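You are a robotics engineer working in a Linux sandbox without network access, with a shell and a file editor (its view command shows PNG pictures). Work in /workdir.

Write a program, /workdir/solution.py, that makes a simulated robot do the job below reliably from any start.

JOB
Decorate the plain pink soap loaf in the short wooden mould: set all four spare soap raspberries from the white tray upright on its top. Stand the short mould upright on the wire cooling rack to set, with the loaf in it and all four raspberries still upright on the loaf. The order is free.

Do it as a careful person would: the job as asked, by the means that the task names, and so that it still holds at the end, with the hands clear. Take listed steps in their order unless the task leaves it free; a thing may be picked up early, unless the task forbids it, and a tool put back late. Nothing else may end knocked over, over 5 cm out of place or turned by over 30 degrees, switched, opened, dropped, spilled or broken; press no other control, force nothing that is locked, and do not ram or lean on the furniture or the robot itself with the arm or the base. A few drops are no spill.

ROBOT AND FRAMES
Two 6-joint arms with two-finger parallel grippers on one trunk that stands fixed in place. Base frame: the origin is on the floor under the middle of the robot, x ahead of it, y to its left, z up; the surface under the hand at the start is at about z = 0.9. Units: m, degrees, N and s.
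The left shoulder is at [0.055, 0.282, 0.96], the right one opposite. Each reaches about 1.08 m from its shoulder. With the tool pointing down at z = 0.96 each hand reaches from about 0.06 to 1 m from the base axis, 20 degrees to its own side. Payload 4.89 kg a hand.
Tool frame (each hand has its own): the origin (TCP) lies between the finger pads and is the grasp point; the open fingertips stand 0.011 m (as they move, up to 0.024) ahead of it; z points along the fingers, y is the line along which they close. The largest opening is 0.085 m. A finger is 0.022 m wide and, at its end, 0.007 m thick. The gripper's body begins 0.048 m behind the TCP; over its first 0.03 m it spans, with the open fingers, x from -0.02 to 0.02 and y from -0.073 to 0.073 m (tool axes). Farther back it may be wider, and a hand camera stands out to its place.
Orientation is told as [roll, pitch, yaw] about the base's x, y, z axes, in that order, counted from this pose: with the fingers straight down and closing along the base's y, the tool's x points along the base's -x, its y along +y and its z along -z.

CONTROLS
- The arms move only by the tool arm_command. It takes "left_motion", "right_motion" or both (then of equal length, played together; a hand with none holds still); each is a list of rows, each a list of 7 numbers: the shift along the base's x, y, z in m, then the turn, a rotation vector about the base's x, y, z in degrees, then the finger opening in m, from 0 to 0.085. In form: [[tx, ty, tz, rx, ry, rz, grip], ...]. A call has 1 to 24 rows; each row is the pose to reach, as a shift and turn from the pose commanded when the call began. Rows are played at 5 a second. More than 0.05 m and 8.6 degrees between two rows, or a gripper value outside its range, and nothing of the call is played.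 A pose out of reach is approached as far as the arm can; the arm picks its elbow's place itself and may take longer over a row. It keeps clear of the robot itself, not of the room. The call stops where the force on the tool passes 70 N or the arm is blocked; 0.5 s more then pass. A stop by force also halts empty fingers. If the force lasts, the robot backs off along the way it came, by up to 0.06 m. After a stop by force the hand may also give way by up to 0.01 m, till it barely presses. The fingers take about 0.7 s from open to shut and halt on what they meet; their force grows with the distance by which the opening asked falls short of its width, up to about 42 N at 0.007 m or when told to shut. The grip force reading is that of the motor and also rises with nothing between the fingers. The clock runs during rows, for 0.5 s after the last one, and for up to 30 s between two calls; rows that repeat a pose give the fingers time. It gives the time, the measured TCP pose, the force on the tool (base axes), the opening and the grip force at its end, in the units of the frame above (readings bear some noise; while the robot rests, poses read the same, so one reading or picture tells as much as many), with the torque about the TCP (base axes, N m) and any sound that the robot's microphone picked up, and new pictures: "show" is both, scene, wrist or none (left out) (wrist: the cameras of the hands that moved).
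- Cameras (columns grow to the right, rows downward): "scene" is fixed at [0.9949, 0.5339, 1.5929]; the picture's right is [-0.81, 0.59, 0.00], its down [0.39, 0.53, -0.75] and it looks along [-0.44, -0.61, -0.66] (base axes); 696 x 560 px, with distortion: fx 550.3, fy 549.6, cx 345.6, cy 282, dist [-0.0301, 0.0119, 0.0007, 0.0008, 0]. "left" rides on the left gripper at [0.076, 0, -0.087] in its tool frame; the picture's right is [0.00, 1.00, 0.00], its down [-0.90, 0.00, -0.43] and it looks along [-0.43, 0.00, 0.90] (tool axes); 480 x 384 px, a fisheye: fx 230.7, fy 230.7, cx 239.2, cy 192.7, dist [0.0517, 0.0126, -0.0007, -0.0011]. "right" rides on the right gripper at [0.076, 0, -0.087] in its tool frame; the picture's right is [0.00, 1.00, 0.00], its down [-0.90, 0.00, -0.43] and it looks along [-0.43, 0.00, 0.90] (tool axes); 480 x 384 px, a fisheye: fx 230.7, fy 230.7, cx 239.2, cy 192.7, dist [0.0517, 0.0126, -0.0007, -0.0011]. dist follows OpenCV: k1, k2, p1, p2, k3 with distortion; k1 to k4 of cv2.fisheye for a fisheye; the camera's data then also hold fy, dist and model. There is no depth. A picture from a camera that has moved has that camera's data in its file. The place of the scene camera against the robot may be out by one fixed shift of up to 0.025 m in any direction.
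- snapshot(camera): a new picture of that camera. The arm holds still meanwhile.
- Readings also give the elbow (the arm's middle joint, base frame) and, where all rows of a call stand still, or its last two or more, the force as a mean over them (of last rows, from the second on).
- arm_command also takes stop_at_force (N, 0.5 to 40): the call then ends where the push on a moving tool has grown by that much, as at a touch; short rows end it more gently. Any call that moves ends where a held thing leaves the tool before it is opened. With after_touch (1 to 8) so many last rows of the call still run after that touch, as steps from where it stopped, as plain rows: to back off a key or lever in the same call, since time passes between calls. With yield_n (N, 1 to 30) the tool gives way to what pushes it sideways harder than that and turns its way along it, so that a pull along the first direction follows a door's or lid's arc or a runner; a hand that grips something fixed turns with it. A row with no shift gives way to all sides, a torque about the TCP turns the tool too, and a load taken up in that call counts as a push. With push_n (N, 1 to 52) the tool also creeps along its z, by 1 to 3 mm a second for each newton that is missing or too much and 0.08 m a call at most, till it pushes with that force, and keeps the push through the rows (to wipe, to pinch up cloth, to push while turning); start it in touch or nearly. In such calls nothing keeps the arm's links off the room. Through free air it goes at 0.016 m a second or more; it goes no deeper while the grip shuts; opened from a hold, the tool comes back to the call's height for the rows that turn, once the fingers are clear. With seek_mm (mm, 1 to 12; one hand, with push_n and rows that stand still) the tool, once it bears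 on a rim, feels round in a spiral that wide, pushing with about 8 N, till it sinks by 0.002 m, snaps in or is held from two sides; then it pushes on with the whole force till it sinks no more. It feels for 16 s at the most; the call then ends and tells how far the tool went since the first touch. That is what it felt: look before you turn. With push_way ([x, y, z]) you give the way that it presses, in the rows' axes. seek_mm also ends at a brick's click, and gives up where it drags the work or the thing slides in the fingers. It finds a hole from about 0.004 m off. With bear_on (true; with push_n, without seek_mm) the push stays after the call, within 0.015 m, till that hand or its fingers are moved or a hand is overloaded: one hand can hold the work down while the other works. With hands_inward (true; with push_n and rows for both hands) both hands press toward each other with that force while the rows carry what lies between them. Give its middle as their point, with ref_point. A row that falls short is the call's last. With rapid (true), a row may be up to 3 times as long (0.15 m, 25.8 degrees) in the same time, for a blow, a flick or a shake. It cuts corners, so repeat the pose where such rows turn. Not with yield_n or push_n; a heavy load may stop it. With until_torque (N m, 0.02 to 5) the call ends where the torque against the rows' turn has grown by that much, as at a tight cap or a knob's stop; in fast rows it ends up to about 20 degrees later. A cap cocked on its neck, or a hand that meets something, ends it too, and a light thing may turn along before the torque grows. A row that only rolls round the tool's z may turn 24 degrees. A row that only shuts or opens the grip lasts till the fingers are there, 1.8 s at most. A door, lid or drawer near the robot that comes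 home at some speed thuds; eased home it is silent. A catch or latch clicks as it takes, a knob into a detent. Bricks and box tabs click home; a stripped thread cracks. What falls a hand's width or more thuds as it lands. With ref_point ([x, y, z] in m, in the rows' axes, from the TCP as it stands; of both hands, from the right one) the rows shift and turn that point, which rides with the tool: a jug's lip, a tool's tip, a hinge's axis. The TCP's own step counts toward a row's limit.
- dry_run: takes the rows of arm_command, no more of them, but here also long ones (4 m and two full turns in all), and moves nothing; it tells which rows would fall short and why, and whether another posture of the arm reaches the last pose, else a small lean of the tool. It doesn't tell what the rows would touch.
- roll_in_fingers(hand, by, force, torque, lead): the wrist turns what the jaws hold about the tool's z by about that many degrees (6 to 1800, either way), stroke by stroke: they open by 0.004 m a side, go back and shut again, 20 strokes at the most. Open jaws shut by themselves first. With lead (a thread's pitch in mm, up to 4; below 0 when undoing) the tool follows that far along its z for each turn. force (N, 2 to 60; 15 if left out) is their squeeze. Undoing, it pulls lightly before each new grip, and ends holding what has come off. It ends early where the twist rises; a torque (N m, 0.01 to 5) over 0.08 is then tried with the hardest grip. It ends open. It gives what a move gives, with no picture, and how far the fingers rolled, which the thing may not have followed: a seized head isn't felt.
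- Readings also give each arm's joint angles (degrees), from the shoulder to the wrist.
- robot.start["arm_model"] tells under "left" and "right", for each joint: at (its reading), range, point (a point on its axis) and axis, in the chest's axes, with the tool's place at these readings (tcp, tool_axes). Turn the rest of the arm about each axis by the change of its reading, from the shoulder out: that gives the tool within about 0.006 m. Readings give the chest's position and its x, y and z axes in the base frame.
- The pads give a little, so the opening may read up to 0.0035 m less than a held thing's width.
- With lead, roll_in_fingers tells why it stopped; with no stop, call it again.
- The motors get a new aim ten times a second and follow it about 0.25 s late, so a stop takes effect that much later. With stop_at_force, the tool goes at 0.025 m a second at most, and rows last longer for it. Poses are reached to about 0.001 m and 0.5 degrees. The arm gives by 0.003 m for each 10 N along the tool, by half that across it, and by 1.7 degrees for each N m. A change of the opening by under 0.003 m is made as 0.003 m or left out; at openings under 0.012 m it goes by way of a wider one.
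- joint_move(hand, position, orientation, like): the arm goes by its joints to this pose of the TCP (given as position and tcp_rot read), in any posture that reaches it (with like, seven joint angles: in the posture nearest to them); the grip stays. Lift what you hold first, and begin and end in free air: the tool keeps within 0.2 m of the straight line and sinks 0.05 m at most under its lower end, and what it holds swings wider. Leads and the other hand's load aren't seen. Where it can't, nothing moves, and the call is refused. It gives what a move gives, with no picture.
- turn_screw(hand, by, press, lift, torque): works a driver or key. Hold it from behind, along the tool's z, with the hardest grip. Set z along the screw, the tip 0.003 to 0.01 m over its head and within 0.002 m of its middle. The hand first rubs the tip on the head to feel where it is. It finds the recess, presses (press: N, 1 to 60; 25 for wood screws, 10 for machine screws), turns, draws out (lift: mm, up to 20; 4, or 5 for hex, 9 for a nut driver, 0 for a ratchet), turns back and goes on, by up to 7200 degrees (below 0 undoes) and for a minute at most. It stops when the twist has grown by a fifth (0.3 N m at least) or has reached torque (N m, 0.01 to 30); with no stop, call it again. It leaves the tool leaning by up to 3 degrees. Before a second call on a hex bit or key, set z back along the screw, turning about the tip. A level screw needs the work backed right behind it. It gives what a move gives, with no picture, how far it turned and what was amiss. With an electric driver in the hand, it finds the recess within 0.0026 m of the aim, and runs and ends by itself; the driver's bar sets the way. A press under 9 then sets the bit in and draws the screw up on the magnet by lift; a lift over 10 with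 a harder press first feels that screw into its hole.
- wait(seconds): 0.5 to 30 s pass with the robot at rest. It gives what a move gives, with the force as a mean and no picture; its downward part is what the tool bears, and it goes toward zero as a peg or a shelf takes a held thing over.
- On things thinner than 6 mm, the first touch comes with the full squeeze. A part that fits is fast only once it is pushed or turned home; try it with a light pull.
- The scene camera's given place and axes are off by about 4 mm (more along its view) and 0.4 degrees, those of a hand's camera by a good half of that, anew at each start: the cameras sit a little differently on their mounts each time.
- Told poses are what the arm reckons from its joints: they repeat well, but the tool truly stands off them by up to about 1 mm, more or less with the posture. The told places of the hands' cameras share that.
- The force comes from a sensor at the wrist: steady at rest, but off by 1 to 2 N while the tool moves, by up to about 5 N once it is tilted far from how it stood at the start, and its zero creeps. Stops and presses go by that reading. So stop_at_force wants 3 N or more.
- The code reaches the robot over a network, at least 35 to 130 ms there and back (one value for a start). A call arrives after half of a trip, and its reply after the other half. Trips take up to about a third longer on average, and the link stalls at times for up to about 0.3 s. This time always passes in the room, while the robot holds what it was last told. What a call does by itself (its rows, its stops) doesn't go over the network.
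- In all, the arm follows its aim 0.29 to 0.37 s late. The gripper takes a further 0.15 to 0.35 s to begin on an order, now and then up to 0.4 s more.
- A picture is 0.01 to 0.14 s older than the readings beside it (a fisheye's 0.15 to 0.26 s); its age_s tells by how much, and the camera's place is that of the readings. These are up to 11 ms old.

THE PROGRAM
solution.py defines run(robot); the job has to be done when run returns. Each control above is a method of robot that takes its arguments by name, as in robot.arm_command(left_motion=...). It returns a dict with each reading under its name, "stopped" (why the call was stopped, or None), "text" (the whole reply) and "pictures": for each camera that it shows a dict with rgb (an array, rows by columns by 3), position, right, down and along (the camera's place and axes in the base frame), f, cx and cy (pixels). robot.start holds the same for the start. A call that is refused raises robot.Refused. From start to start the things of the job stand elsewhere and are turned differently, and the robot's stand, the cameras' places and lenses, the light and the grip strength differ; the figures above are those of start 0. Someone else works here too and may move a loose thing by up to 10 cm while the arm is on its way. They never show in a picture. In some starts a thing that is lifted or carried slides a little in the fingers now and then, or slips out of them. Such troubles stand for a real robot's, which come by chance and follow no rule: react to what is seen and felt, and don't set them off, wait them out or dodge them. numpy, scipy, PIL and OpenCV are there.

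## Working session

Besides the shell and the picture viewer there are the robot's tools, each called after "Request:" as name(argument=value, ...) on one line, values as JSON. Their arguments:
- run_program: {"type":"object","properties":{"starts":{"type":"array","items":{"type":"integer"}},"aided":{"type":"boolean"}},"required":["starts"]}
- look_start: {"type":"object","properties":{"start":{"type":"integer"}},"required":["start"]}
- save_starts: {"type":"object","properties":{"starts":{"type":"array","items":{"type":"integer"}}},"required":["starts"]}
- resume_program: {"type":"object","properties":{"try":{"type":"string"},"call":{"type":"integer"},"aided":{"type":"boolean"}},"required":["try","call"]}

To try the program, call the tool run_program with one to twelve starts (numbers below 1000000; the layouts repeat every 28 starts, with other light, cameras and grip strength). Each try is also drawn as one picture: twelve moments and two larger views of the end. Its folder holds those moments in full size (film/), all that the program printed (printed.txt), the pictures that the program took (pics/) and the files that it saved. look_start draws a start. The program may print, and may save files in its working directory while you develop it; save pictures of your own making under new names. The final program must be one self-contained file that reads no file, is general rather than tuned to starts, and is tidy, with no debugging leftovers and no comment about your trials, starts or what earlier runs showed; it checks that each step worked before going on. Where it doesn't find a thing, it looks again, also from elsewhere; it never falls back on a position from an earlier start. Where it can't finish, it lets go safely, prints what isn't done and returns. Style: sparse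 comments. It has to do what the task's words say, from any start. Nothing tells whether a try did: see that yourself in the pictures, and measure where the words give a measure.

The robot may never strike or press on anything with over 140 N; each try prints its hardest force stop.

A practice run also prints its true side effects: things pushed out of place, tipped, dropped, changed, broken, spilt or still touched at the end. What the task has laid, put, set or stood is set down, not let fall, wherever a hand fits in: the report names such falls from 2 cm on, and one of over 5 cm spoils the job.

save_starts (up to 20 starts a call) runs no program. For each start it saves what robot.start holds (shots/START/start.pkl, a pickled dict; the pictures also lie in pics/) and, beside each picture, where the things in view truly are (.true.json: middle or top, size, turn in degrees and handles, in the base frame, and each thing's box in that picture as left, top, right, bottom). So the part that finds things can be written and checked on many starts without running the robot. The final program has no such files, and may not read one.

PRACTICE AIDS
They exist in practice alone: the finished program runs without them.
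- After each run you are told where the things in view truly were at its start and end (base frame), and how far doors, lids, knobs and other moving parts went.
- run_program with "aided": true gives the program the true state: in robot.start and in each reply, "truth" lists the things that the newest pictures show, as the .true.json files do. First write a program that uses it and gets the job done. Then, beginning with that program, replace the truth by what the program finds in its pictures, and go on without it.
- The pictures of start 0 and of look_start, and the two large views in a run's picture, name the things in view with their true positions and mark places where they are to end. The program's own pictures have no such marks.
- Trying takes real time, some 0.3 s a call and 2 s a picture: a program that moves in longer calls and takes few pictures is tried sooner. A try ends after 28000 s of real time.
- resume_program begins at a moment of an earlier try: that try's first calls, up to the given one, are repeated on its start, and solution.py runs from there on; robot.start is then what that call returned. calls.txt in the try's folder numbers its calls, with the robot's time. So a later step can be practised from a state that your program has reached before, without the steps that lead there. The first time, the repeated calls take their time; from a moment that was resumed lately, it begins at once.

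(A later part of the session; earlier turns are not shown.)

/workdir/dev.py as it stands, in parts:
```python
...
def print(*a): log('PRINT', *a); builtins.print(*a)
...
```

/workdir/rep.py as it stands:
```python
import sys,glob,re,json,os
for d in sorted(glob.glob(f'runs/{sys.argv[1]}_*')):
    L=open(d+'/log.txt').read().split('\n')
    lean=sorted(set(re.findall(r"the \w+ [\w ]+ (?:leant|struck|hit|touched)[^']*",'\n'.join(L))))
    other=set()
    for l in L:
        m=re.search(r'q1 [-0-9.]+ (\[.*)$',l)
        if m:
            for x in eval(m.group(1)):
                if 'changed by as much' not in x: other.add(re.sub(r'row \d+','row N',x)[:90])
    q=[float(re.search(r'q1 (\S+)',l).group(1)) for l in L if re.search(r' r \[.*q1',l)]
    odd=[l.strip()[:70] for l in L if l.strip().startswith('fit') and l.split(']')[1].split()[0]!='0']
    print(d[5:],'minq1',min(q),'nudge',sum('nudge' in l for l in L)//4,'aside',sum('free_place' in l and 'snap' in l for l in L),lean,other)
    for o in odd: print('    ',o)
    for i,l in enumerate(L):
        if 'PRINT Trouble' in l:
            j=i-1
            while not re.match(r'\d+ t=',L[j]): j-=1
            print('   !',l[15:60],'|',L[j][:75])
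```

Request:
run_program(starts=[49,56,55], aided=true)

```text
start 49: the program ran to its end; ended at 1297 s after 697 calls; force stops 0; side effects: none; picture: runs/019_start49/film.png
truly, at the start (base frame, m): spare soap raspberry middle [0.705, 0.097, 0.91], turned -160.0 degrees; top of the plain soap loaf top [0.902, 0.13, 0.956], turned 4.0 degrees; spare soap raspberry middle [0.615, 0.047, 0.91], turned 8.0 degrees; spare soap raspberry middle [0.664, 0.053, 0.91], turned -97.0 degrees; spare soap raspberry middle [0.744, 0.075, 0.91], turned 100.0 degrees; short soap mould middle [0.902, 0.13, 0.931], turned 4.0 degrees; drying rack top [0.362, -0.271, 0.918], turned -77.0 degrees; cooling rack middle [0.362, -0.271, 0.909], turned -77.0 degrees; soap raspberry middle [0.718, -0.337, 0.984], turned -51.0 degrees; lifting ribbon middle [0.69, -0.276, 0.924], its own corners [[0.717, -0.321, 0.979], [0.75, -0.294, 0.979], [0.626, -0.221, 0.9], [0.608, -0.26, 0.9]], 74% lying open; soap raspberry middle [0.759, -0.299, 0.984], turned -51.0 degrees; soap raspberry middle [0.749, -0.347, 0.985], turned -51.0 degrees; soap raspberry middle [0.769, -0.326, 0.983], turned -51.0 degrees; leaf nozzle middle [0.669, -0.383, 0.91], turned 67.0 degrees; soap raspberry middle [0.756, -0.384, 0.984], turned -51.0 degrees; soap raspberry middle [0.776, -0.365, 0.983], turned -51.0 degrees
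truly, at the end (base frame, m): spare soap raspberry middle [0.379, -0.274, 0.983], turned -85.0 degrees; top of the plain soap loaf top [0.362, -0.283, 0.974], turned 27.0 degrees; spare soap raspberry middle [0.311, -0.309, 0.983], turned -25.0 degrees; spare soap raspberry middle [0.345, -0.292, 0.983], turned 111.0 degrees; spare soap raspberry middle [0.413, -0.257, 0.983], turned 20.0 degrees; short soap mould middle [0.362, -0.283, 0.949], turned 27.0 degrees; drying rack top [0.362, -0.271, 0.918], turned -77.0 degrees; embed tray middle [0.681, 0.089, 0.905], turned -90.0 degrees; plain soap loaf middle [0.362, -0.283, 0.951], turned 27.0 degrees; soap raspberry middle [0.718, -0.337, 0.984], turned -51.0 degrees
truly, parts that move: alcohol spray trigger turns from 0 (shut) to 20 (open) degrees: -0 at the start, -0 to -0 on the way, -0 at the end; top left unit drawer slides from 0 (shut) to 475 (open) mm: 0 at the start, 0 to 0 on the way, 0 at the end
Trouble: the left hand fell short of its goal
Trouble: dropped on purpose
Trouble: dropped on purpose
Trouble: a move stopped: stopped in row 5 (left hand): the held thing left the tool; the commanded pose is now the measured one
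Trouble: dropped on purpose
Trouble: a move stopped: stopped in row 17 (left hand): the held thing left the tool; the commanded pose is now the measured one
Trouble: a move stopped: stopped in row 13 (left hand): the held thing left the tool; the commanded pose is now the measured one
Trouble: a move stopped: stopped in row 16 (left hand): the held thing left the tool; the commanded pose is now the measured one
Done: the mould stands on the rack with four raspberries upright on the loaf.

start 56: the program ran to its end; ended at 1085 s after 594 calls; force stops 0; side effects: none; picture: runs/019_start56/film.png
truly, at the start (base frame, m): spare soap raspberry middle [0.617, 0.139, 0.91], turned 44.0 degrees; top of the plain soap loaf top [0.905, 0.18, 0.956], turned 4.0 degrees; spare soap raspberry middle [0.673, 0.178, 0.91], turned -120.0 degrees; spare soap raspberry middle [0.733, 0.17, 0.91], turned 156.0 degrees; spare soap raspberry middle [0.699, 0.091, 0.91], turned -77.0 degrees; short soap mould middle [0.905, 0.18, 0.931], turned 4.0 degrees; drying rack top [0.353, -0.288, 0.918], turned -97.0 degrees; soap raspberry middle [0.718, -0.287, 0.984], turned -51.0 degrees; soap raspberry middle [0.759, -0.249, 0.984], turned -51.0 degrees; lifting ribbon middle [0.69, -0.226, 0.924], its own corners [[0.717, -0.271, 0.979], [0.75, -0.244, 0.979], [0.626, -0.171, 0.9], [0.608, -0.21, 0.9]], 74% lying open; soap raspberry middle [0.749, -0.297, 0.985], turned -51.0 degrees; soap raspberry middle [0.769, -0.276, 0.983], turned -51.0 degrees; soap raspberry middle [0.756, -0.334, 0.984], turned -51.0 degrees; cooling rack middle [0.353, -0.288, 0.909], turned -97.0 degrees; soap raspberry middle [0.776, -0.315, 0.983], turned -51.0 degrees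; leaf nozzle middle [0.669, -0.333, 0.91], turned 67.0 degrees
truly, at the end (base frame, m): spare soap raspberry middle [0.419, -0.2, 0.983], turned -131.0 degrees; top of the plain soap loaf top [0.364, -0.214, 0.974], turned 14.0 degrees; spare soap raspberry middle [0.346, -0.219, 0.983], turned -128.0 degrees; spare soap raspberry middle [0.382, -0.208, 0.983], turned 52.0 degrees; spare soap raspberry middle [0.308, -0.228, 0.983], turned -112.0 degrees; short soap mould middle [0.364, -0.214, 0.949], turned 14.0 degrees; drying rack top [0.353, -0.288, 0.918], turned -97.0 degrees; embed tray middle [0.688, 0.138, 0.905], turned -90.0 degrees
truly, parts that move: alcohol spray trigger turns from 0 (shut) to 20 (open) degrees: -0 at the start, -0 to -0 on the way, -0 at the end; top left unit drawer slides from 0 (shut) to 475 (open) mm: 0 at the start, 0 to 0 on the way, 0 at the end; second left unit drawer slides from 0 (shut) to 475 (open) mm: 0 at the start, 0 to 0 on the way, 0 at the end
Trouble: the left hand fell short of its goal
Trouble: dropped on purpose
Trouble: dropped on purpose
Trouble: a move stopped: stopped in row 5 (left hand): the held thing left the tool; the commanded pose is now the measured one
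Trouble: a move stopped: stopped in row 7 (left hand): the held thing left the tool; the commanded pose is now the measured one
Trouble: a move stopped: stopped in row 6 (left hand): the held thing left the tool; the commanded pose is now the measured one
Done: the mould stands on the rack with four raspberries upright on the loaf.

start 55: the program ran to its end; ended at 1080 s after 588 calls; force stops 0; side effects: none; picture: runs/019_start55/film.png
truly, at the start (base frame, m): spare soap raspberry middle [0.626, 0.106, 0.91], turned 76.0 degrees; top of the plain soap loaf top [0.85, 0.19, 0.956], turned 4.0 degrees; spare soap raspberry middle [0.664, 0.151, 0.91], turned -9.0 degrees; spare soap raspberry middle [0.685, 0.114, 0.91], turned 25.0 degrees; spare soap raspberry middle [0.671, 0.199, 0.91], turned 130.0 degrees; short soap mould middle [0.85, 0.19, 0.931], turned 4.0 degrees; drying rack top [0.382, -0.121, 0.918], turned 0.0 degrees; cooling rack middle [0.382, -0.121, 0.909], turned 0.0 degrees; embed tray middle [0.63, 0.15, 0.905], turned -90.0 degrees; soap raspberry middle [0.718, -0.337, 0.984], turned -51.0 degrees; lifting ribbon middle [0.69, -0.276, 0.924], its own corners [[0.717, -0.321, 0.979], [0.75, -0.294, 0.979], [0.626, -0.221, 0.9], [0.608, -0.26, 0.9]], 74% lying open; soap raspberry middle [0.759, -0.299, 0.984], turned -51.0 degrees; soap raspberry middle [0.749, -0.347, 0.985], turned -51.0 degrees; soap raspberry middle [0.769, -0.326, 0.983], turned -51.0 degrees
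truly, at the end (base frame, m): spare soap raspberry middle [0.475, -0.117, 0.983], turned -101.0 degrees; top of the plain soap loaf top [0.419, -0.118, 0.974], turned 0.0 degrees; spare soap raspberry middle [0.437, -0.117, 0.983], turned -155.0 degrees; spare soap raspberry middle [0.361, -0.118, 0.983], turned -6.0 degrees; spare soap raspberry middle [0.4, -0.118, 0.983], turned 78.0 degrees; short soap mould middle [0.419, -0.117, 0.949], turned 0.0 degrees; drying rack top [0.382, -0.121, 0.918], turned 0.0 degrees; embed tray middle [0.63, 0.15, 0.905], turned -90.0 degrees; soap raspberry middle [0.718, -0.337, 0.984], turned -51.0 degrees
truly, parts that move: alcohol spray trigger turns from 0 (shut) to 20 (open) degrees: -0 at the start, -0 to -0 on the way, -0 at the end; top left unit drawer slides from 0 (shut) to 475 (open) mm: 0 at the start, 0 to 0 on the way, 0 at the end; second left unit drawer slides from 0 (shut) to 475 (open) mm: 0 at the start, 0 to 0 on the way, 0 at the end
Trouble: dropped on purpose
Trouble: dropped on purpose
Trouble: dropped on purpose
Trouble: dropped on purpose
Done: the mould stands on the rack with four raspberries upright on the loaf.
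```

```bash
cd /workdir && python rep.py 019 2>&1 | cut -c1-220 | tail -40
```

```text
     fit 3 [0.435  0.1274 0.9085] 105 -6
   ! the left hand fell short of its goal | 60 t=119.5 move<travel<place l [0.2917, -0.2226, 1.0107] [-1.3, 52.1, 115.0
   ! dropped on purpose | 93 t=189.7 fingers<place<step l [0.37, -0.2895, 1.0077] [0.0, 46.6, 117.5] 
   ! dropped on purpose | 156 t=317.4 fingers<place<step l [0.6312, 0.0588, 0.932] [0.2, 59.2, 44.8] 
   ! a move stopped: stopped in row 5 (left hand): | 184 t=372.0 move<pick<set_aside l [0.6438, 0.0676, 0.9594] [0.1, -24.9, -13
   ! dropped on purpose | 279 t=564.0 fingers<place<step l [0.6643, 0.1817, 0.9323] [-0.2, 45.1, 89.9
   ! a move stopped: stopped in row 17 (left hand) | 314 t=625.5 move<carry<set_aside l [0.6074, 0.2269, 0.9702] [-0.1, -17.1, -
   ! a move stopped: stopped in row 13 (left hand) | 604 t=1137.7 move<set_aside<step l [0.4495, 0.1776, 0.9508] [0.4, 43.7, 89.
   ! a move stopped: stopped in row 16 (left hand) | 643 t=1196.0 move<carry<set_aside l [0.4809, 0.2139, 0.9699] [0.1, -0.1, -7
019_start55 minq1 -17.7 nudge 0 aside 7 [] set()
     fit 1 [ 0.4713 -0.1311  0.9825] 105 86
     fit 3 [ 0.4718 -0.1316  0.9825] 105 86
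     fit 3 [0.6845 0.1178 0.9105] 133 136
     fit 3 [0.6842 0.1177 0.9105] 133 136
     fit 3 [0.4911 0.2752 0.9085] 105 272
     fit 3 [0.5954 0.2434 0.9085] 133 87
     fit 3 [0.4804 0.1897 0.9085] 105 271
     fit 3 [ 0.3823 -0.0337  0.9265] 133 92
     fit 3 [0.4903 0.2406 0.9085] 105 264
   ! dropped on purpose | 61 t=121.8 fingers<place<step l [0.3836, -0.0333, 0.9497] [0.1, 54.3, 90.5]
   ! dropped on purpose | 84 t=158.8 fingers<place<step l [0.4686, -0.1208, 0.9998] [0.0, 55.9, 90.4]
   ! dropped on purpose | 149 t=297.0 fingers<place<step l [0.6827, 0.1185, 0.9317] [-0.6, 59.8, 134.
   ! dropped on purpose | 179 t=363.6 fingers<place<step l [0.5937, 0.2475, 0.9257] [-0.7, 56.0, 89.5
019_start56 minq1 -33.4 nudge 0 aside 7 [] {'left hand out of reach, approached as far as the arm can: row N (row N: joint 3 at its end', 'stopped in row N (left hand): the held thing left the tool; the commanded pose is
     fit 1 [ 0.3825 -0.2202  0.9825] 105 96
     fit 3 [ 0.3825 -0.2207  0.9825] 105 92
     fit 3 [0.6209 0.1126 0.9105] 105 6
     fit 3 [0.6212 0.1125 0.9105] 105 7
     fit 3 [0.6236 0.111  0.9105] 105 0
     fit 3 [0.4494 0.1432 0.9085] 105 278
     fit 3 [0.4878 0.1713 0.9085] 105 268
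     fit 3 [ 0.5218 -0.1623  0.9085] 105 4
     fit 3 [0.4505 0.2098 0.9085] 105 280
     fit 3 [0.4882 0.2826 0.9085] 105 258
   ! the left hand fell short of its goal | 68 t=130.8 move<travel<place l [0.5216, -0.1622, 1.0395] [-0.4, 52.9, 12.2]
   ! dropped on purpose | 104 t=215.9 fingers<place<step l [0.382, -0.2184, 1.0049] [-0.5, 55.3, 103.
   ! dropped on purpose | 166 t=339.9 fingers<place<step l [0.6341, 0.1097, 0.9281] [-0.4, 56.3, 44.5
   ! a move stopped: stopped in row 5 (left hand): | 192 t=391.4 move<travel<place l [0.6976, 0.097, 1.0407] [0.1, 0.0, -90.0] F
   ! a move stopped: stopped in row 7 (left hand): | 297 t=583.2 move<carry<set_aside l [0.5153, 0.2244, 0.9699] [-0.1, -3.3, 91
   ! a move stopped: stopped in row 6 (left hand): | 503 t=925.1 move<set_aside<step l [0.4897, 0.2969, 0.9638] [-0.3, 14.8, 90.
```

```bash
cd /workdir && cat per.py mot.py job.py > solution.py && python -c "import solution" && cp solution.py bak/final_v1.py && grep -n "open(\|log(\|truth\|pickle\|json\|Spy" solution.py | grep -v "np.log"; awk 'length>120' solution.py | wc -l; python -m pyflakes solution.py 2>&1 | head; wc -l solution.py
```

```text
0
python3.13: No module named pyflakes
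1042 solution.py
```

Request:
run_program(starts=[224,245,251,203,211,212,213,197,198,199,222,219])

```text
start 224: the program ran to its end; ended at 414 s after 214 calls; force stops 0; side effects: none; picture: runs/020_start224/film.png
truly, at the start (base frame, m): spare soap raspberry middle [0.617, 0.139, 0.91], turned 44.0 degrees; top of the plain soap loaf top [0.905, 0.18, 0.956], turned 4.0 degrees; spare soap raspberry middle [0.673, 0.178, 0.91], turned -120.0 degrees; spare soap raspberry middle [0.733, 0.17, 0.91], turned 157.0 degrees; spare soap raspberry middle [0.699, 0.091, 0.91], turned -77.0 degrees; short soap mould middle [0.905, 0.18, 0.931], turned 4.0 degrees; drying rack top [0.353, -0.288, 0.918], turned -97.0 degrees; soap raspberry middle [0.718, -0.287, 0.984], turned -51.0 degrees; lifting ribbon middle [0.69, -0.226, 0.924], its own corners [[0.717, -0.27, 0.979], [0.75, -0.243, 0.979], [0.626, -0.171, 0.9], [0.608, -0.209, 0.9]], 74% lying open; soap raspberry middle [0.759, -0.249, 0.984], turned -51.0 degrees; soap raspberry middle [0.749, -0.297, 0.985], turned -51.0 degrees; soap raspberry middle [0.769, -0.276, 0.983], turned -51.0 degrees; cooling rack middle [0.353, -0.288, 0.909], turned -97.0 degrees; leaf nozzle middle [0.669, -0.333, 0.91], turned 67.0 degrees; soap raspberry middle [0.756, -0.333, 0.984], turned -51.0 degrees; soap raspberry middle [0.776, -0.315, 0.983], turned -51.0 degrees
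truly, at the end (base frame, m): spare soap raspberry middle [0.349, -0.207, 0.983], turned 54.0 degrees; top of the plain soap loaf top [0.367, -0.204, 0.974], turned 10.0 degrees; spare soap raspberry middle [0.422, -0.194, 0.983], turned -11.0 degrees; spare soap raspberry middle [0.31, -0.219, 0.983], turned 122.0 degrees; spare soap raspberry middle [0.385, -0.201, 0.983], turned -57.0 degrees; short soap mould middle [0.367, -0.205, 0.949], turned 10.0 degrees; drying rack top [0.353, -0.288, 0.918], turned -97.0 degrees; embed tray middle [0.685, 0.14, 0.905], turned -90.0 degrees
truly, parts that move: alcohol spray trigger turns from 0 (shut) to 20 (open) degrees: -0 at the start, -0 to -0 on the way, -0 at the end; top left unit drawer slides from 0 (shut) to 475 (open) mm: 0 at the start, 0 to 0 on the way, 0 at the end
Trouble: the raspberry slipped out
Done: the mould stands on the rack with four raspberries upright on the loaf.

start 245: the program ran to its end; ended at 412 s after 193 calls; force stops 0; side effects: none; picture: runs/020_start245/film.png
truly, at the start (base frame, m): spare soap raspberry middle [0.705, 0.097, 0.91], turned -160.0 degrees; top of the plain soap loaf top [0.902, 0.13, 0.956], turned 4.0 degrees; spare soap raspberry middle [0.615, 0.047, 0.91], turned 8.0 degrees; spare soap raspberry middle [0.664, 0.053, 0.91], turned -97.0 degrees; spare soap raspberry middle [0.744, 0.075, 0.91], turned 100.0 degrees; short soap mould middle [0.902, 0.13, 0.931], turned 4.0 degrees; drying rack top [0.362, -0.271, 0.918], turned -77.0 degrees; lifting ribbon middle [0.69, -0.276, 0.924], its own corners [[0.717, -0.32, 0.979], [0.75, -0.293, 0.979], [0.626, -0.221, 0.9], [0.608, -0.259, 0.9]], 74% lying open; soap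 raspberry middle [0.718, -0.337, 0.984], turned -51.0 degrees; cooling rack middle [0.362, -0.271, 0.909], turned -77.0 degrees; soap raspberry middle [0.759, -0.299, 0.984], turned -51.0 degrees; soap raspberry middle [0.749, -0.347, 0.985], turned -51.0 degrees; soap raspberry middle [0.769, -0.326, 0.983], turned -51.0 degrees; soap raspberry middle [0.756, -0.383, 0.984], turned -51.0 degrees; leaf nozzle middle [0.669, -0.383, 0.91], turned 67.0 degrees; soap raspberry middle [0.776, -0.365, 0.983], turned -51.0 degrees
truly, at the end (base frame, m): spare soap raspberry middle [0.314, -0.309, 0.983], turned 175.0 degrees; top of the plain soap loaf top [0.363, -0.284, 0.974], turned 27.0 degrees; spare soap raspberry middle [0.378, -0.277, 0.983], turned 141.0 degrees; spare soap raspberry middle [0.347, -0.294, 0.983], turned 174.0 degrees; spare soap raspberry middle [0.414, -0.259, 0.983], turned 112.0 degrees; short soap mould middle [0.363, -0.284, 0.949], turned 27.0 degrees; drying rack top [0.362, -0.271, 0.918], turned -77.0 degrees; plain soap loaf middle [0.363, -0.284, 0.951], turned 27.0 degrees; embed tray middle [0.683, 0.087, 0.905], turned -90.0 degrees; soap raspberry middle [0.718, -0.337, 0.984], turned -51.0 degrees
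truly, parts that move: alcohol spray trigger turns from 0 (shut) to 20 (open) degrees: -0 at the start, -0 to -0 on the way, -0 at the end; top left unit drawer slides from 0 (shut) to 475 (open) mm: 0 at the start, 0 to 0 on the way, 0 at the end
Trouble: the raspberry has moved
Done: the mould stands on the rack with four raspberries upright on the loaf.

start 251: the program ran to its end; ended at 327 s after 170 calls; force stops 0; side effects: none; picture: runs/020_start251/film.png
truly, at the start (base frame, m): spare soap raspberry middle [0.626, 0.106, 0.91], turned 76.0 degrees; top of the plain soap loaf top [0.85, 0.19, 0.956], turned 4.0 degrees; spare soap raspberry middle [0.664, 0.151, 0.91], turned -9.0 degrees; spare soap raspberry middle [0.685, 0.114, 0.91], turned 25.0 degrees; spare soap raspberry middle [0.671, 0.199, 0.91], turned 130.0 degrees; short soap mould middle [0.85, 0.19, 0.931], turned 4.0 degrees; drying rack top [0.382, -0.121, 0.918], turned 0.0 degrees; cooling rack middle [0.382, -0.121, 0.909], turned 0.0 degrees; embed tray middle [0.63, 0.15, 0.905], turned -90.0 degrees
truly, at the end (base frame, m): spare soap raspberry middle [0.475, -0.119, 0.983], turned 156.0 degrees; top of the plain soap loaf top [0.418, -0.118, 0.974], turned 0.0 degrees; spare soap raspberry middle [0.364, -0.118, 0.983], turned -38.0 degrees; spare soap raspberry middle [0.4, -0.118, 0.983], turned 22.0 degrees; spare soap raspberry middle [0.438, -0.118, 0.983], turned 101.0 degrees; short soap mould middle [0.418, -0.118, 0.949], turned 0.0 degrees; drying rack top [0.382, -0.121, 0.918], turned 0.0 degrees; embed tray middle [0.63, 0.15, 0.905], turned -90.0 degrees; soap raspberry middle [0.718, -0.337, 0.984], turned -51.0 degrees
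truly, parts that move: alcohol spray trigger turns from 0 (shut) to 20 (open) degrees: -0 at the start, -0 to -0 on the way, -0 at the end; top left unit drawer slides from 0 (shut) to 475 (open) mm: 0 at the start, 0 to 0 on the way, 0 at the end
Trouble: the raspberry has moved
Done: the mould stands on the rack with four raspberries upright on the loaf.

start 203: the program ran to its end; ended at 318 s after 168 calls; force stops 0; side effects: none; picture: runs/020_start203/film.png
truly, at the start (base frame, m): spare soap raspberry middle [0.648, 0.124, 0.91], turned 131.0 degrees; top of the plain soap loaf top [0.799, 0.13, 0.956], turned 4.0 degrees; spare soap raspberry middle [0.529, 0.046, 0.91], turned -136.0 degrees; spare soap raspberry middle [0.521, 0.112, 0.91], turned 113.0 degrees; spare soap raspberry middle [0.582, 0.042, 0.91], turned 99.0 degrees; short soap mould middle [0.799, 0.13, 0.931], turned 4.0 degrees; drying rack top [0.375, -0.255, 0.918], turned 91.0 degrees; embed tray middle [0.579, 0.09, 0.905], turned -90.0 degrees; cooling rack middle [0.375, -0.255, 0.909], turned 91.0 degrees; lifting ribbon middle [0.69, -0.276, 0.924], its own corners [[0.717, -0.321, 0.979], [0.75, -0.294, 0.979], [0.626, -0.221, 0.9], [0.608, -0.26, 0.9]], 74% lying open; plain soap loaf middle [0.799, 0.13, 0.933], turned 4.0 degrees; soap raspberry middle [0.718, -0.337, 0.984], turned -51.0 degrees; soap raspberry middle [0.759, -0.299, 0.984], turned -51.0 degrees; soap raspberry middle [0.749, -0.347, 0.985], turned -51.0 degrees; soap raspberry middle [0.769, -0.326, 0.983], turned -51.0 degrees
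truly, at the end (base frame, m): spare soap raspberry middle [0.362, -0.248, 0.983], turned 119.0 degrees; top of the plain soap loaf top [0.38, -0.246, 0.974], turned 5.0 degrees; spare soap raspberry middle [0.438, -0.241, 0.983], turned 162.0 degrees; spare soap raspberry middle [0.322, -0.254, 0.983], turned 119.0 degrees; spare soap raspberry middle [0.402, -0.245, 0.983], turned 15.0 degrees; short soap mould middle [0.38, -0.246, 0.949], turned 5.0 degrees; drying rack top [0.375, -0.255, 0.918], turned 91.0 degrees; embed tray middle [0.579, 0.09, 0.905], turned -90.0 degrees; plain soap loaf middle [0.38, -0.246, 0.951], turned 5.0 degrees; soap raspberry middle [0.718, -0.337, 0.984], turned -51.0 degrees
truly, parts that move: alcohol spray trigger turns from 0 (shut) to 20 (open) degrees: -0 at the start, -0 to -0 on the way, -0 at the end; top left unit drawer slides from 0 (shut) to 475 (open) mm: 0 at the start, 0 to 0 on the way, 0 at the end
Trouble: the raspberry has moved
Done: the mould stands on the rack with four raspberries upright on the loaf.

start 211: the program ran to its end; ended at 293 s after 156 calls; force stops 0; side effects: none; picture: runs/020_start211/film.png
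truly, at the start (base frame, m): spare soap raspberry middle [0.513, 0.116, 0.91], turned 88.0 degrees; top of the plain soap loaf top [0.792, 0.13, 0.956], turned 4.0 degrees; spare soap raspberry middle [0.53, 0.064, 0.91], turned -50.0 degrees; spare soap raspberry middle [0.585, 0.137, 0.91], turned -99.0 degrees; spare soap raspberry middle [0.616, 0.07, 0.91], turned 104.0 degrees; short soap mould middle [0.792, 0.13, 0.931], turned 4.0 degrees; drying rack top [0.359, -0.231, 0.918], turned -92.0 degrees; cooling rack middle [0.359, -0.231, 0.909], turned -92.0 degrees; embed tray middle [0.572, 0.09, 0.905], turned -90.0 degrees; lifting ribbon middle [0.69, -0.276, 0.924], its own corners [[0.717, -0.32, 0.979], [0.75, -0.293, 0.979], [0.626, -0.221, 0.9], [0.608, -0.259, 0.9]], 74% lying open; soap raspberry middle [0.718, -0.337, 0.984], turned -51.0 degrees; soap raspberry middle [0.759, -0.299, 0.984], turned -51.0 degrees; soap raspberry middle [0.749, -0.347, 0.985], turned -51.0 degrees; plain soap loaf middle [0.792, 0.13, 0.933], turned 4.0 degrees; soap raspberry middle [0.769, -0.326, 0.983], turned -51.0 degrees; leaf nozzle middle [0.669, -0.383, 0.91], turned 67.0 degrees
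truly, at the end (base frame, m): spare soap raspberry middle [0.344, -0.189, 0.983], turned 93.0 degrees; top of the plain soap loaf top [0.363, -0.188, 0.974], turned 5.0 degrees; spare soap raspberry middle [0.306, -0.193, 0.983], turned -60.0 degrees; spare soap raspberry middle [0.382, -0.186, 0.983], turned -169.0 degrees; spare soap raspberry middle [0.42, -0.183, 0.983], turned 73.0 degrees; short soap mould middle [0.363, -0.188, 0.949], turned 5.0 degrees; drying rack top [0.359, -0.231, 0.918], turned -92.0 degrees; embed tray middle [0.572, 0.09, 0.905], turned -90.0 degrees; soap raspberry middle [0.718, -0.337, 0.984], turned -51.0 degrees
truly, parts that move: alcohol spray trigger turns from 0 (shut) to 20 (open) degrees: -0 at the start, -0 to -0 on the way, -0 at the end; top left unit drawer slides from 0 (shut) to 475 (open) mm: 0 at the start, 0 to 0 on the way, 0 at the end; second left unit drawer slides from 0 (shut) to 475 (open) mm: 0 at the start, 0 to 0 on the way, 0 at the end
Done: the mould stands on the rack with four raspberries upright on the loaf.

start 212: the program ran to its end; ended at 305 s after 159 calls; force stops 0; side effects: none; picture: runs/020_start212/film.png
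truly, at the start (base frame, m): spare soap raspberry middle [0.581, 0.065, 0.91], turned 104.0 degrees; top of the plain soap loaf top [0.85, 0.143, 0.956], turned 4.0 degrees; spare soap raspberry middle [0.695, 0.089, 0.91], turned -2.0 degrees; spare soap raspberry middle [0.646, 0.132, 0.91], turned 61.0 degrees; spare soap raspberry middle [0.627, 0.065, 0.91], turned -135.0 degrees; short soap mould middle [0.85, 0.143, 0.931], turned 4.0 degrees; drying rack top [0.357, -0.204, 0.918], turned -101.0 degrees; cooling rack middle [0.357, -0.204, 0.909], turned -101.0 degrees; embed tray middle [0.63, 0.103, 0.905], turned -90.0 degrees; lifting ribbon middle [0.69, -0.326, 0.924], its own corners [[0.717, -0.37, 0.979], [0.75, -0.343, 0.979], [0.626, -0.271, 0.9], [0.608, -0.309, 0.9]], 74% lying open; plain soap loaf middle [0.85, 0.143, 0.933], turned 4.0 degrees; soap raspberry middle [0.718, -0.387, 0.984], turned -51.0 degrees; soap raspberry middle [0.759, -0.349, 0.984], turned -51.0 degrees; soap raspberry middle [0.749, -0.397, 0.985], turned -51.0 degrees; soap raspberry middle [0.769, -0.376, 0.983], turned -51.0 degrees; alcohol spray trigger middle [1.04, 0.312, 1.08], turned to -0.0 degrees (shut 0.0, open 20.0)
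truly, at the end (base frame, m): spare soap raspberry middle [0.423, -0.148, 0.983], turned 26.0 degrees; top of the plain soap loaf top [0.367, -0.153, 0.974], turned 5.0 degrees; spare soap raspberry middle [0.385, -0.151, 0.983], turned 3.0 degrees; spare soap raspberry middle [0.308, -0.158, 0.983], turned 30.0 degrees; spare soap raspberry middle [0.348, -0.154, 0.983], turned 160.0 degrees; short soap mould middle [0.367, -0.153, 0.949], turned 5.0 degrees; drying rack top [0.357, -0.204, 0.918], turned -101.0 degrees; embed tray middle [0.63, 0.103, 0.905], turned -90.0 degrees; soap raspberry middle [0.718, -0.387, 0.984], turned -51.0 degrees
truly, parts that move: alcohol spray trigger turns from 0 (shut) to 20 (open) degrees: -0 at the start, -0 to -0 on the way, -0 at the end; top left unit drawer slides from 0 (shut) to 475 (open) mm: 0 at the start, 0 to 0 on the way, 0 at the end; second left unit drawer slides from 0 (shut) to 475 (open) mm: 0 at the start, 0 to 0 on the way, 0 at the end
Done: the mould stands on the rack with four raspberries upright on the loaf.

start 213: the program ran to its end; ended at 343 s after 179 calls; force stops 0; side effects: none; picture: runs/020_start213/film.png
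truly, at the start (base frame, m): spare soap raspberry middle [0.544, 0.042, 0.91], turned 58.0 degrees; top of the plain soap loaf top [0.798, 0.13, 0.956], turned 4.0 degrees; spare soap raspberry middle [0.583, 0.096, 0.91], turned -19.0 degrees; spare soap raspberry middle [0.588, 0.134, 0.91], turned 73.0 degrees; spare soap raspberry middle [0.643, 0.128, 0.91], turned 73.0 degrees; short soap mould middle [0.798, 0.13, 0.931], turned 4.0 degrees; drying rack top [0.348, -0.15, 0.918], turned -90.0 degrees; lifting ribbon middle [0.69, -0.276, 0.924], its own corners [[0.717, -0.32, 0.979], [0.75, -0.293, 0.979], [0.626, -0.221, 0.9], [0.608, -0.259, 0.9]], 74% lying open; soap raspberry middle [0.718, -0.337, 0.984], turned -51.0 degrees; cooling rack middle [0.348, -0.15, 0.909], turned -90.0 degrees; soap raspberry middle [0.759, -0.299, 0.984], turned -51.0 degrees; embed tray middle [0.578, 0.09, 0.905], turned -90.0 degrees; soap raspberry middle [0.749, -0.347, 0.985], turned -51.0 degrees; soap raspberry middle [0.769, -0.326, 0.983], turned -51.0 degrees; soap raspberry middle [0.756, -0.383, 0.984], turned -51.0 degrees; soap raspberry middle [0.776, -0.365, 0.983], turned -51.0 degrees
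truly, at the end (base frame, m): spare soap raspberry middle [0.343, -0.147, 0.983], turned -21.0 degrees; top of the plain soap loaf top [0.36, -0.146, 0.974], turned 0.0 degrees; spare soap raspberry middle [0.303, -0.146, 0.983], turned -67.0 degrees; spare soap raspberry middle [0.417, -0.147, 0.983], turned 159.0 degrees; spare soap raspberry middle [0.38, -0.147, 0.983], turned 67.0 degrees; short soap mould middle [0.36, -0.146, 0.949], turned 0.0 degrees; drying rack top [0.348, -0.15, 0.918], turned -90.0 degrees; embed tray middle [0.578, 0.09, 0.905], turned -90.0 degrees; soap raspberry middle [0.718, -0.337, 0.984], turned -51.0 degrees
truly, parts that move: alcohol spray trigger turns from 0 (shut) to 20 (open) degrees: -0 at the start, -0 to -0 on the way, -0 at the end; top left unit drawer slides from 0 (shut) to 475 (open) mm: 0 at the start, 0 to 0 on the way, 0 at the end; second left unit drawer slides from 0 (shut) to 475 (open) mm: 0 at the start, 0 to 0 on the way, 0 at the end
Done: the mould stands on the rack with four raspberries upright on the loaf.

start 197: the program ran to its end; ended at 294 s after 156 calls; force stops 0; side effects: none; picture: runs/020_start197/film.png
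truly, at the start (base frame, m): spare soap raspberry middle [0.576, 0.156, 0.91], turned -59.0 degrees; top of the plain soap loaf top [0.85, 0.182, 0.956], turned 4.0 degrees; spare soap raspberry middle [0.636, 0.1, 0.91], turned 24.0 degrees; spare soap raspberry middle [0.677, 0.182, 0.91], turned -66.0 degrees; spare soap raspberry middle [0.683, 0.094, 0.91], turned -104.0 degrees; short soap mould middle [0.85, 0.182, 0.931], turned 4.0 degrees; drying rack top [0.439, -0.075, 0.918], turned 178.0 degrees; cooling rack middle [0.439, -0.075, 0.909], turned 178.0 degrees; soap raspberry middle [0.718, -0.337, 0.984], turned -51.0 degrees; lifting ribbon middle [0.69, -0.276, 0.924], its own corners [[0.717, -0.321, 0.979], [0.75, -0.294, 0.979], [0.626, -0.221, 0.9], [0.608, -0.26, 0.9]], 74% lying open; soap raspberry middle [0.759, -0.299, 0.984], turned -51.0 degrees; soap raspberry middle [0.749, -0.347, 0.985], turned -51.0 degrees; soap raspberry middle [0.769, -0.326, 0.983], turned -51.0 degrees; embed tray middle [0.63, 0.142, 0.905], turned -90.0 degrees; soap raspberry middle [0.756, -0.384, 0.984], turned -51.0 degrees; soap raspberry middle [0.776, -0.365, 0.983], turned -51.0 degrees
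truly, at the end (base frame, m): spare soap raspberry middle [0.382, -0.076, 0.983], turned -68.0 degrees; top of the plain soap loaf top [0.439, -0.076, 0.974], turned 0.0 degrees; spare soap raspberry middle [0.497, -0.076, 0.983], turned -67.0 degrees; spare soap raspberry middle [0.42, -0.077, 0.983], turned -158.0 degrees; spare soap raspberry middle [0.46, -0.076, 0.983], turned 159.0 degrees; short soap mould middle [0.439, -0.076, 0.949], turned 0.0 degrees; embed tray middle [0.63, 0.142, 0.905], turned -90.0 degrees; soap raspberry middle [0.718, -0.337, 0.984], turned -51.0 degrees
truly, parts that move: alcohol spray trigger turns from 0 (shut) to 20 (open) degrees: -0 at the start, -0 to -0 on the way, -0 at the end
Done: the mould stands on the rack with four raspberries upright on the loaf.

start 198: the program ran to its end; ended at 295 s after 157 calls; force stops 0; side effects: none; picture: runs/020_start198/film.png
truly, at the start (base frame, m): spare soap raspberry middle [0.58, 0.218, 0.91], turned -90.0 degrees; top of the plain soap loaf top [0.85, 0.228, 0.956], turned 4.0 degrees; spare soap raspberry middle [0.636, 0.181, 0.91], turned -180.0 degrees; spare soap raspberry middle [0.692, 0.174, 0.91], turned -4.0 degrees; spare soap raspberry middle [0.614, 0.226, 0.91], turned 84.0 degrees; short soap mould middle [0.85, 0.228, 0.931], turned 4.0 degrees; drying rack top [0.4, -0.052, 0.918], turned -90.0 degrees; cooling rack middle [0.4, -0.052, 0.909], turned -90.0 degrees; embed tray middle [0.63, 0.188, 0.905], turned -90.0 degrees
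truly, at the end (base frame, m): spare soap raspberry middle [0.463, -0.054, 0.983], turned -90.0 degrees; top of the plain soap loaf top [0.406, -0.054, 0.974], turned 0.0 degrees; spare soap raspberry middle [0.345, -0.054, 0.983], turned 158.0 degrees; spare soap raspberry middle [0.388, -0.054, 0.983], turned -69.0 degrees; spare soap raspberry middle [0.425, -0.054, 0.983], turned 9.0 degrees; short soap mould middle [0.406, -0.054, 0.949], turned 0.0 degrees; embed tray middle [0.63, 0.188, 0.905], turned -90.0 degrees; plain soap loaf middle [0.406, -0.054, 0.951], turned 0.0 degrees
truly, parts that move: alcohol spray trigger turns from 0 (shut) to 20 (open) degrees: -0 at the start, -0 to -0 on the way, -0 at the end; top left unit drawer slides from 0 (shut) to 475 (open) mm: 0 at the start, 0 to 0 on the way, 0 at the end
Done: the mould stands on the rack with four raspberries upright on the loaf.

start 199: the program ran to its end; ended at 336 s after 179 calls; force stops 0; side effects: none; picture: runs/020_start199/film.png
truly, at the start (base frame, m): spare soap raspberry middle [0.731, 0.132, 0.91], turned -123.0 degrees; top of the plain soap loaf top [0.891, 0.13, 0.956], turned 4.0 degrees; spare soap raspberry middle [0.606, 0.087, 0.91], turned 180.0 degrees; spare soap raspberry middle [0.686, 0.071, 0.91], turned -41.0 degrees; spare soap raspberry middle [0.724, 0.091, 0.91], turned 21.0 degrees; short soap mould middle [0.891, 0.13, 0.931], turned 4.0 degrees; drying rack top [0.421, -0.101, 0.918], turned 92.0 degrees; cooling rack middle [0.421, -0.101, 0.909], turned 92.0 degrees; lifting ribbon middle [0.69, -0.276, 0.924], its own corners [[0.717, -0.32, 0.979], [0.75, -0.293, 0.979], [0.626, -0.221, 0.9], [0.608, -0.259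, 0.9]], 74% lying open; soap raspberry middle [0.718, -0.337, 0.984], turned -51.0 degrees; soap raspberry middle [0.759, -0.299, 0.984], turned -51.0 degrees; soap raspberry middle [0.749, -0.347, 0.985], turned -51.0 degrees; embed tray middle [0.671, 0.09, 0.905], turned -90.0 degrees; soap raspberry middle [0.769, -0.326, 0.983], turned -51.0 degrees; leaf nozzle middle [0.669, -0.383, 0.91], turned 67.0 degrees; soap raspberry middle [0.756, -0.383, 0.984], turned -51.0 degrees
truly, at the end (base frame, m): spare soap raspberry middle [0.443, -0.105, 0.983], turned -122.0 degrees; top of the plain soap loaf top [0.425, -0.105, 0.974], turned 2.0 degrees; spare soap raspberry middle [0.406, -0.107, 0.983], turned -178.0 degrees; spare soap raspberry middle [0.368, -0.111, 0.983], turned -67.0 degrees; spare soap raspberry middle [0.482, -0.104, 0.983], turned -8.0 degrees; short soap mould middle [0.425, -0.105, 0.949], turned 2.0 degrees; embed tray middle [0.671, 0.09, 0.905], turned -90.0 degrees; soap raspberry middle [0.718, -0.337, 0.984], turned -51.0 degrees
truly, parts that move: alcohol spray trigger turns from 0 (shut) to 20 (open) degrees: -0 at the start, -0 to -0 on the way, -0 at the end
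Done: the mould stands on the rack with four raspberries upright on the loaf.

start 222: the program ran to its end; ended at 298 s after 155 calls; force stops 0; side effects: short soap mould was let fall 2 cm into its place; picture: runs/020_start222/film.png
truly, at the start (base frame, m): spare soap raspberry middle [0.613, 0.137, 0.91], turned -20.0 degrees; top of the plain soap loaf top [0.9, 0.171, 0.956], turned 4.0 degrees; spare soap raspberry middle [0.635, 0.093, 0.91], turned 54.0 degrees; spare soap raspberry middle [0.737, 0.18, 0.91], turned -123.0 degrees; spare soap raspberry middle [0.717, 0.108, 0.91], turned -177.0 degrees; short soap mould middle [0.9, 0.171, 0.931], turned 4.0 degrees; drying rack top [0.45, -0.109, 0.918], turned -90.0 degrees; cooling rack middle [0.45, -0.109, 0.909], turned -90.0 degrees; lifting ribbon middle [0.74, -0.276, 0.924], its own corners [[0.767, -0.32, 0.979], [0.8, -0.293, 0.979], [0.676, -0.221, 0.9], [0.658, -0.259, 0.9]], 74% lying open; soap raspberry middle [0.768, -0.337, 0.984], turned -51.0 degrees; soap raspberry middle [0.809, -0.299, 0.984], turned -51.0 degrees; soap raspberry middle [0.799, -0.347, 0.985], turned -51.0 degrees; soap raspberry middle [0.819, -0.326, 0.983], turned -51.0 degrees; leaf nozzle middle [0.719, -0.383, 0.91], turned 67.0 degrees; soap raspberry middle [0.806, -0.383, 0.984], turned -51.0 degrees; soap raspberry middle [0.826, -0.365, 0.983], turned -51.0 degrees
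truly, at the end (base frame, m): spare soap raspberry middle [0.425, -0.11, 0.983], turned -26.0 degrees; top of the plain soap loaf top [0.443, -0.11, 0.974], turned -2.0 degrees; spare soap raspberry middle [0.498, -0.112, 0.983], turned 144.0 degrees; spare soap raspberry middle [0.461, -0.111, 0.983], turned 155.0 degrees; spare soap raspberry middle [0.387, -0.109, 0.983], turned 178.0 degrees; short soap mould middle [0.442, -0.11, 0.949], turned -2.0 degrees; embed tray middle [0.68, 0.131, 0.905], turned -90.0 degrees
truly, parts that move: alcohol spray trigger turns from 0 (shut) to 20 (open) degrees: -0 at the start, -0 to -0 on the way, -0 at the end; top left unit drawer slides from 0 (shut) to 475 (open) mm: 0 at the start, 0 to 0 on the way, 0 at the end; second left unit drawer slides from 0 (shut) to 475 (open) mm: 0 at the start, 0 to 0 on the way, 0 at the end
Trouble: the hold on the mould is not sound
Done: the mould stands on the rack with four raspberries upright on the loaf.

start 219: the program ran to its end; ended at 309 s after 168 calls; force stops 0; side effects: none; picture: runs/020_start219/film.png
truly, at the start (base frame, m): spare soap raspberry middle [0.635, 0.109, 0.91], turned 99.0 degrees; top of the plain soap loaf top [0.9, 0.165, 0.956], turned 4.0 degrees; spare soap raspberry middle [0.689, 0.097, 0.91], turned 167.0 degrees; spare soap raspberry middle [0.722, 0.166, 0.91], turned 110.0 degrees; spare soap raspberry middle [0.746, 0.113, 0.91], turned -49.0 degrees; short soap mould middle [0.9, 0.165, 0.931], turned 4.0 degrees; drying rack top [0.45, -0.115, 0.918], turned -90.0 degrees; cooling rack middle [0.45, -0.115, 0.909], turned -90.0 degrees; lifting ribbon middle [0.74, -0.276, 0.924], its own corners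 [[0.767, -0.32, 0.979], [0.8, -0.293, 0.979], [0.676, -0.221, 0.9], [0.658, -0.259, 0.9]], 74% lying open; soap raspberry middle [0.768, -0.337, 0.984], turned -51.0 degrees; soap raspberry middle [0.809, -0.299, 0.984], turned -51.0 degrees; soap raspberry middle [0.799, -0.347, 0.985], turned -51.0 degrees; soap raspberry middle [0.819, -0.326, 0.983], turned -51.0 degrees; leaf nozzle middle [0.719, -0.383, 0.91], turned 67.0 degrees; soap raspberry middle [0.806, -0.383, 0.984], turned -51.0 degrees; soap raspberry middle [0.826, -0.365, 0.983], turned -51.0 degrees
truly, at the end (base frame, m): spare soap raspberry middle [0.39, -0.118, 0.983], turned 68.0 degrees; top of the plain soap loaf top [0.448, -0.118, 0.974], turned 0.0 degrees; spare soap raspberry middle [0.504, -0.117, 0.983], turned 114.0 degrees; spare soap raspberry middle [0.465, -0.117, 0.983], turned 35.0 degrees; spare soap raspberry middle [0.428, -0.118, 0.983], turned -50.0 degrees; short soap mould middle [0.448, -0.118, 0.949], turned 0.0 degrees; embed tray middle [0.68, 0.125, 0.905], turned -90.0 degrees
truly, parts that move: alcohol spray trigger turns from 0 (shut) to 20 (open) degrees: -0 at the start, -0 to -0 on the way, -0 at the end; top left unit drawer slides from 0 (shut) to 475 (open) mm: 0 at the start, 0 to 0 on the way, 0 at the end
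Trouble: the raspberry has moved
Done: the mould stands on the rack with four raspberries upright on the loaf.
```

View /workdir/runs/020_start222/film.png

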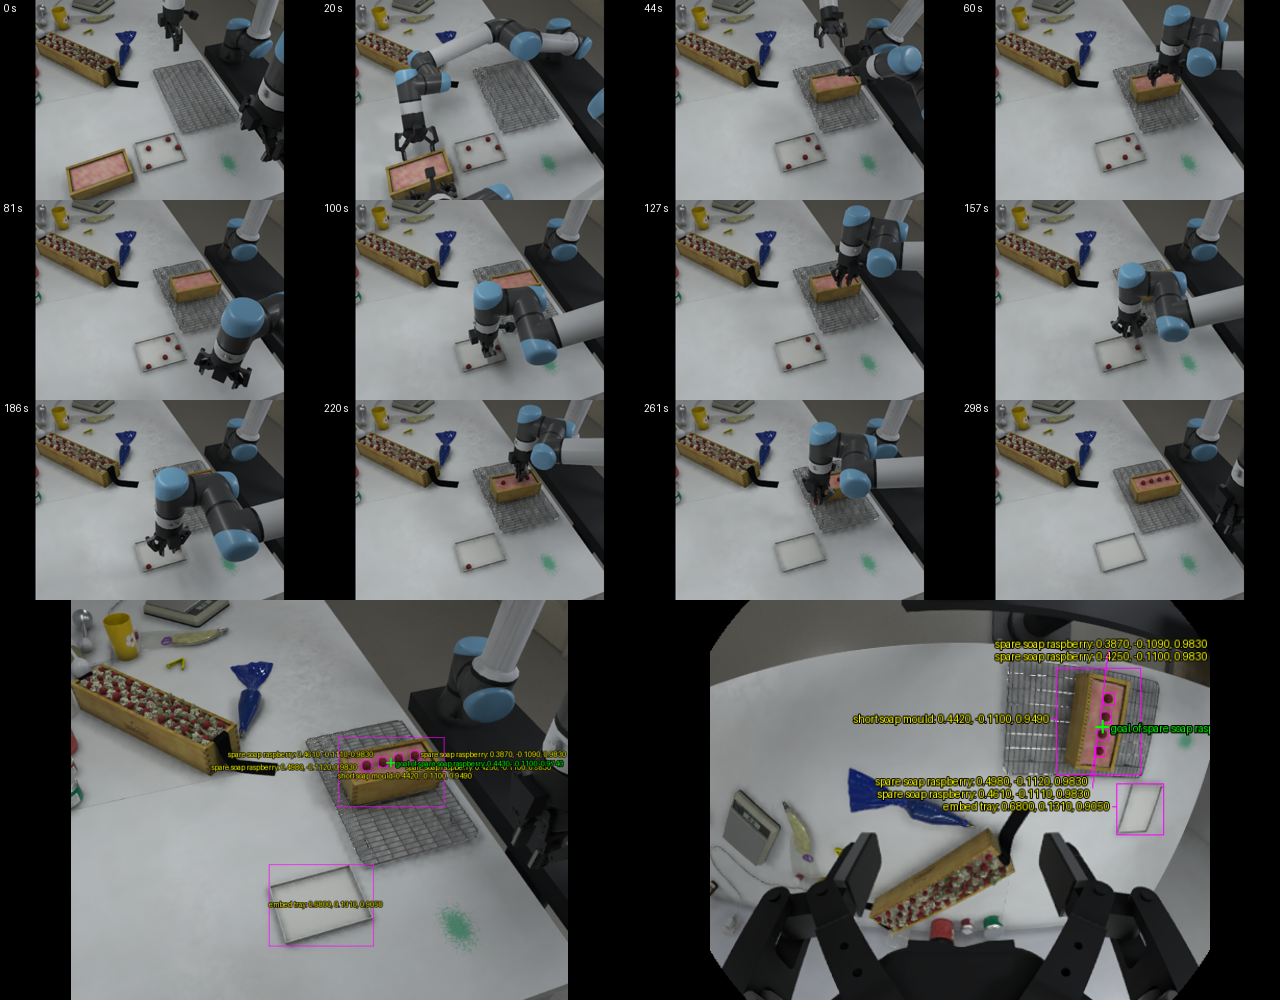

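```bash
cd /workdir && ls runs/020_start222 runs/020_start222/film; head -50 runs/020_start222/calls.txt | cut -c1-260; cat runs/020_start222/printed.txt
```

```text
runs/020_start222:
calls.txt
film
film.png
pics
printed.txt
solution.py

runs/020_start222/film:
00_0s.png
01_20s.png
02_44s.png
03_60s.png
04_81s.png
05_100s.png
06_127s.png
07_157s.png
08_186s.png
09_220s.png
10_261s.png
11_298s.png
1 3.2 s arm_command
2 3.3 s snapshot
3 3.4 s snapshot
4 3.6 s dry_run
5 3.7 s dry_run
6 9.2 s arm_command
7 10.7 s arm_command
8 10.8 s snapshot
9 14.3 s arm_command
10 14.4 s snapshot
11 17.1 s arm_command
12 17.2 s snapshot
13 19.6 s arm_command
14 20.7 s arm_command
15 21.8 s arm_command
16 24.1 s arm_command
17 29.6 s arm_command
18 32.1 s arm_command
19 37.6 s arm_command
20 39.5 s arm_command
21 40.9 s arm_command
22 42.0 s arm_command
23 43.9 s arm_command
24 49.4 s arm_command
25 50.7 s arm_command
26 50.8 s snapshot
27 50.9 s snapshot
28 54.4 s arm_command
29 54.5 s dry_run
30 59.5 s arm_command
31 59.6 s snapshot
32 59.8 s dry_run
33 63.3 s arm_command
34 63.4 s snapshot
35 63.5 s dry_run
36 66.6 s arm_command
37 66.7 s snapshot
38 68.0 s dry_run
39 73.5 s arm_command
40 76.0 s arm_command
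41 76.1 s snapshot
42 76.2 s dry_run
43 81.3 s arm_command
44 81.4 s snapshot
45 83.0 s dry_run
46 86.1 s arm_command
47 88.0 s arm_command
48 88.1 s snapshot
49 91.3 s arm_command
50 95.1 s arm_command
Trouble: the hold on the mould is not sound
Done: the mould stands on the rack with four raspberries upright on the loaf.
```

```bash
cd /workdir && cat > solution.py <<'EOF'
import cv2
def run(robot):
    s = robot.start
    print("\n".join(l[:200] for l in s["text"].split("\n") if not l.startswith(("chest", "truth")) and "elbow" not in l))
    for cam in ("scene", "left", "right"):
        p = robot.snapshot(camera=cam)["pictures"][cam]
        cv2.imwrite(f"v_{cam}.png", p["rgb"][..., ::-1])
EOF
```

```text
(no output)
```

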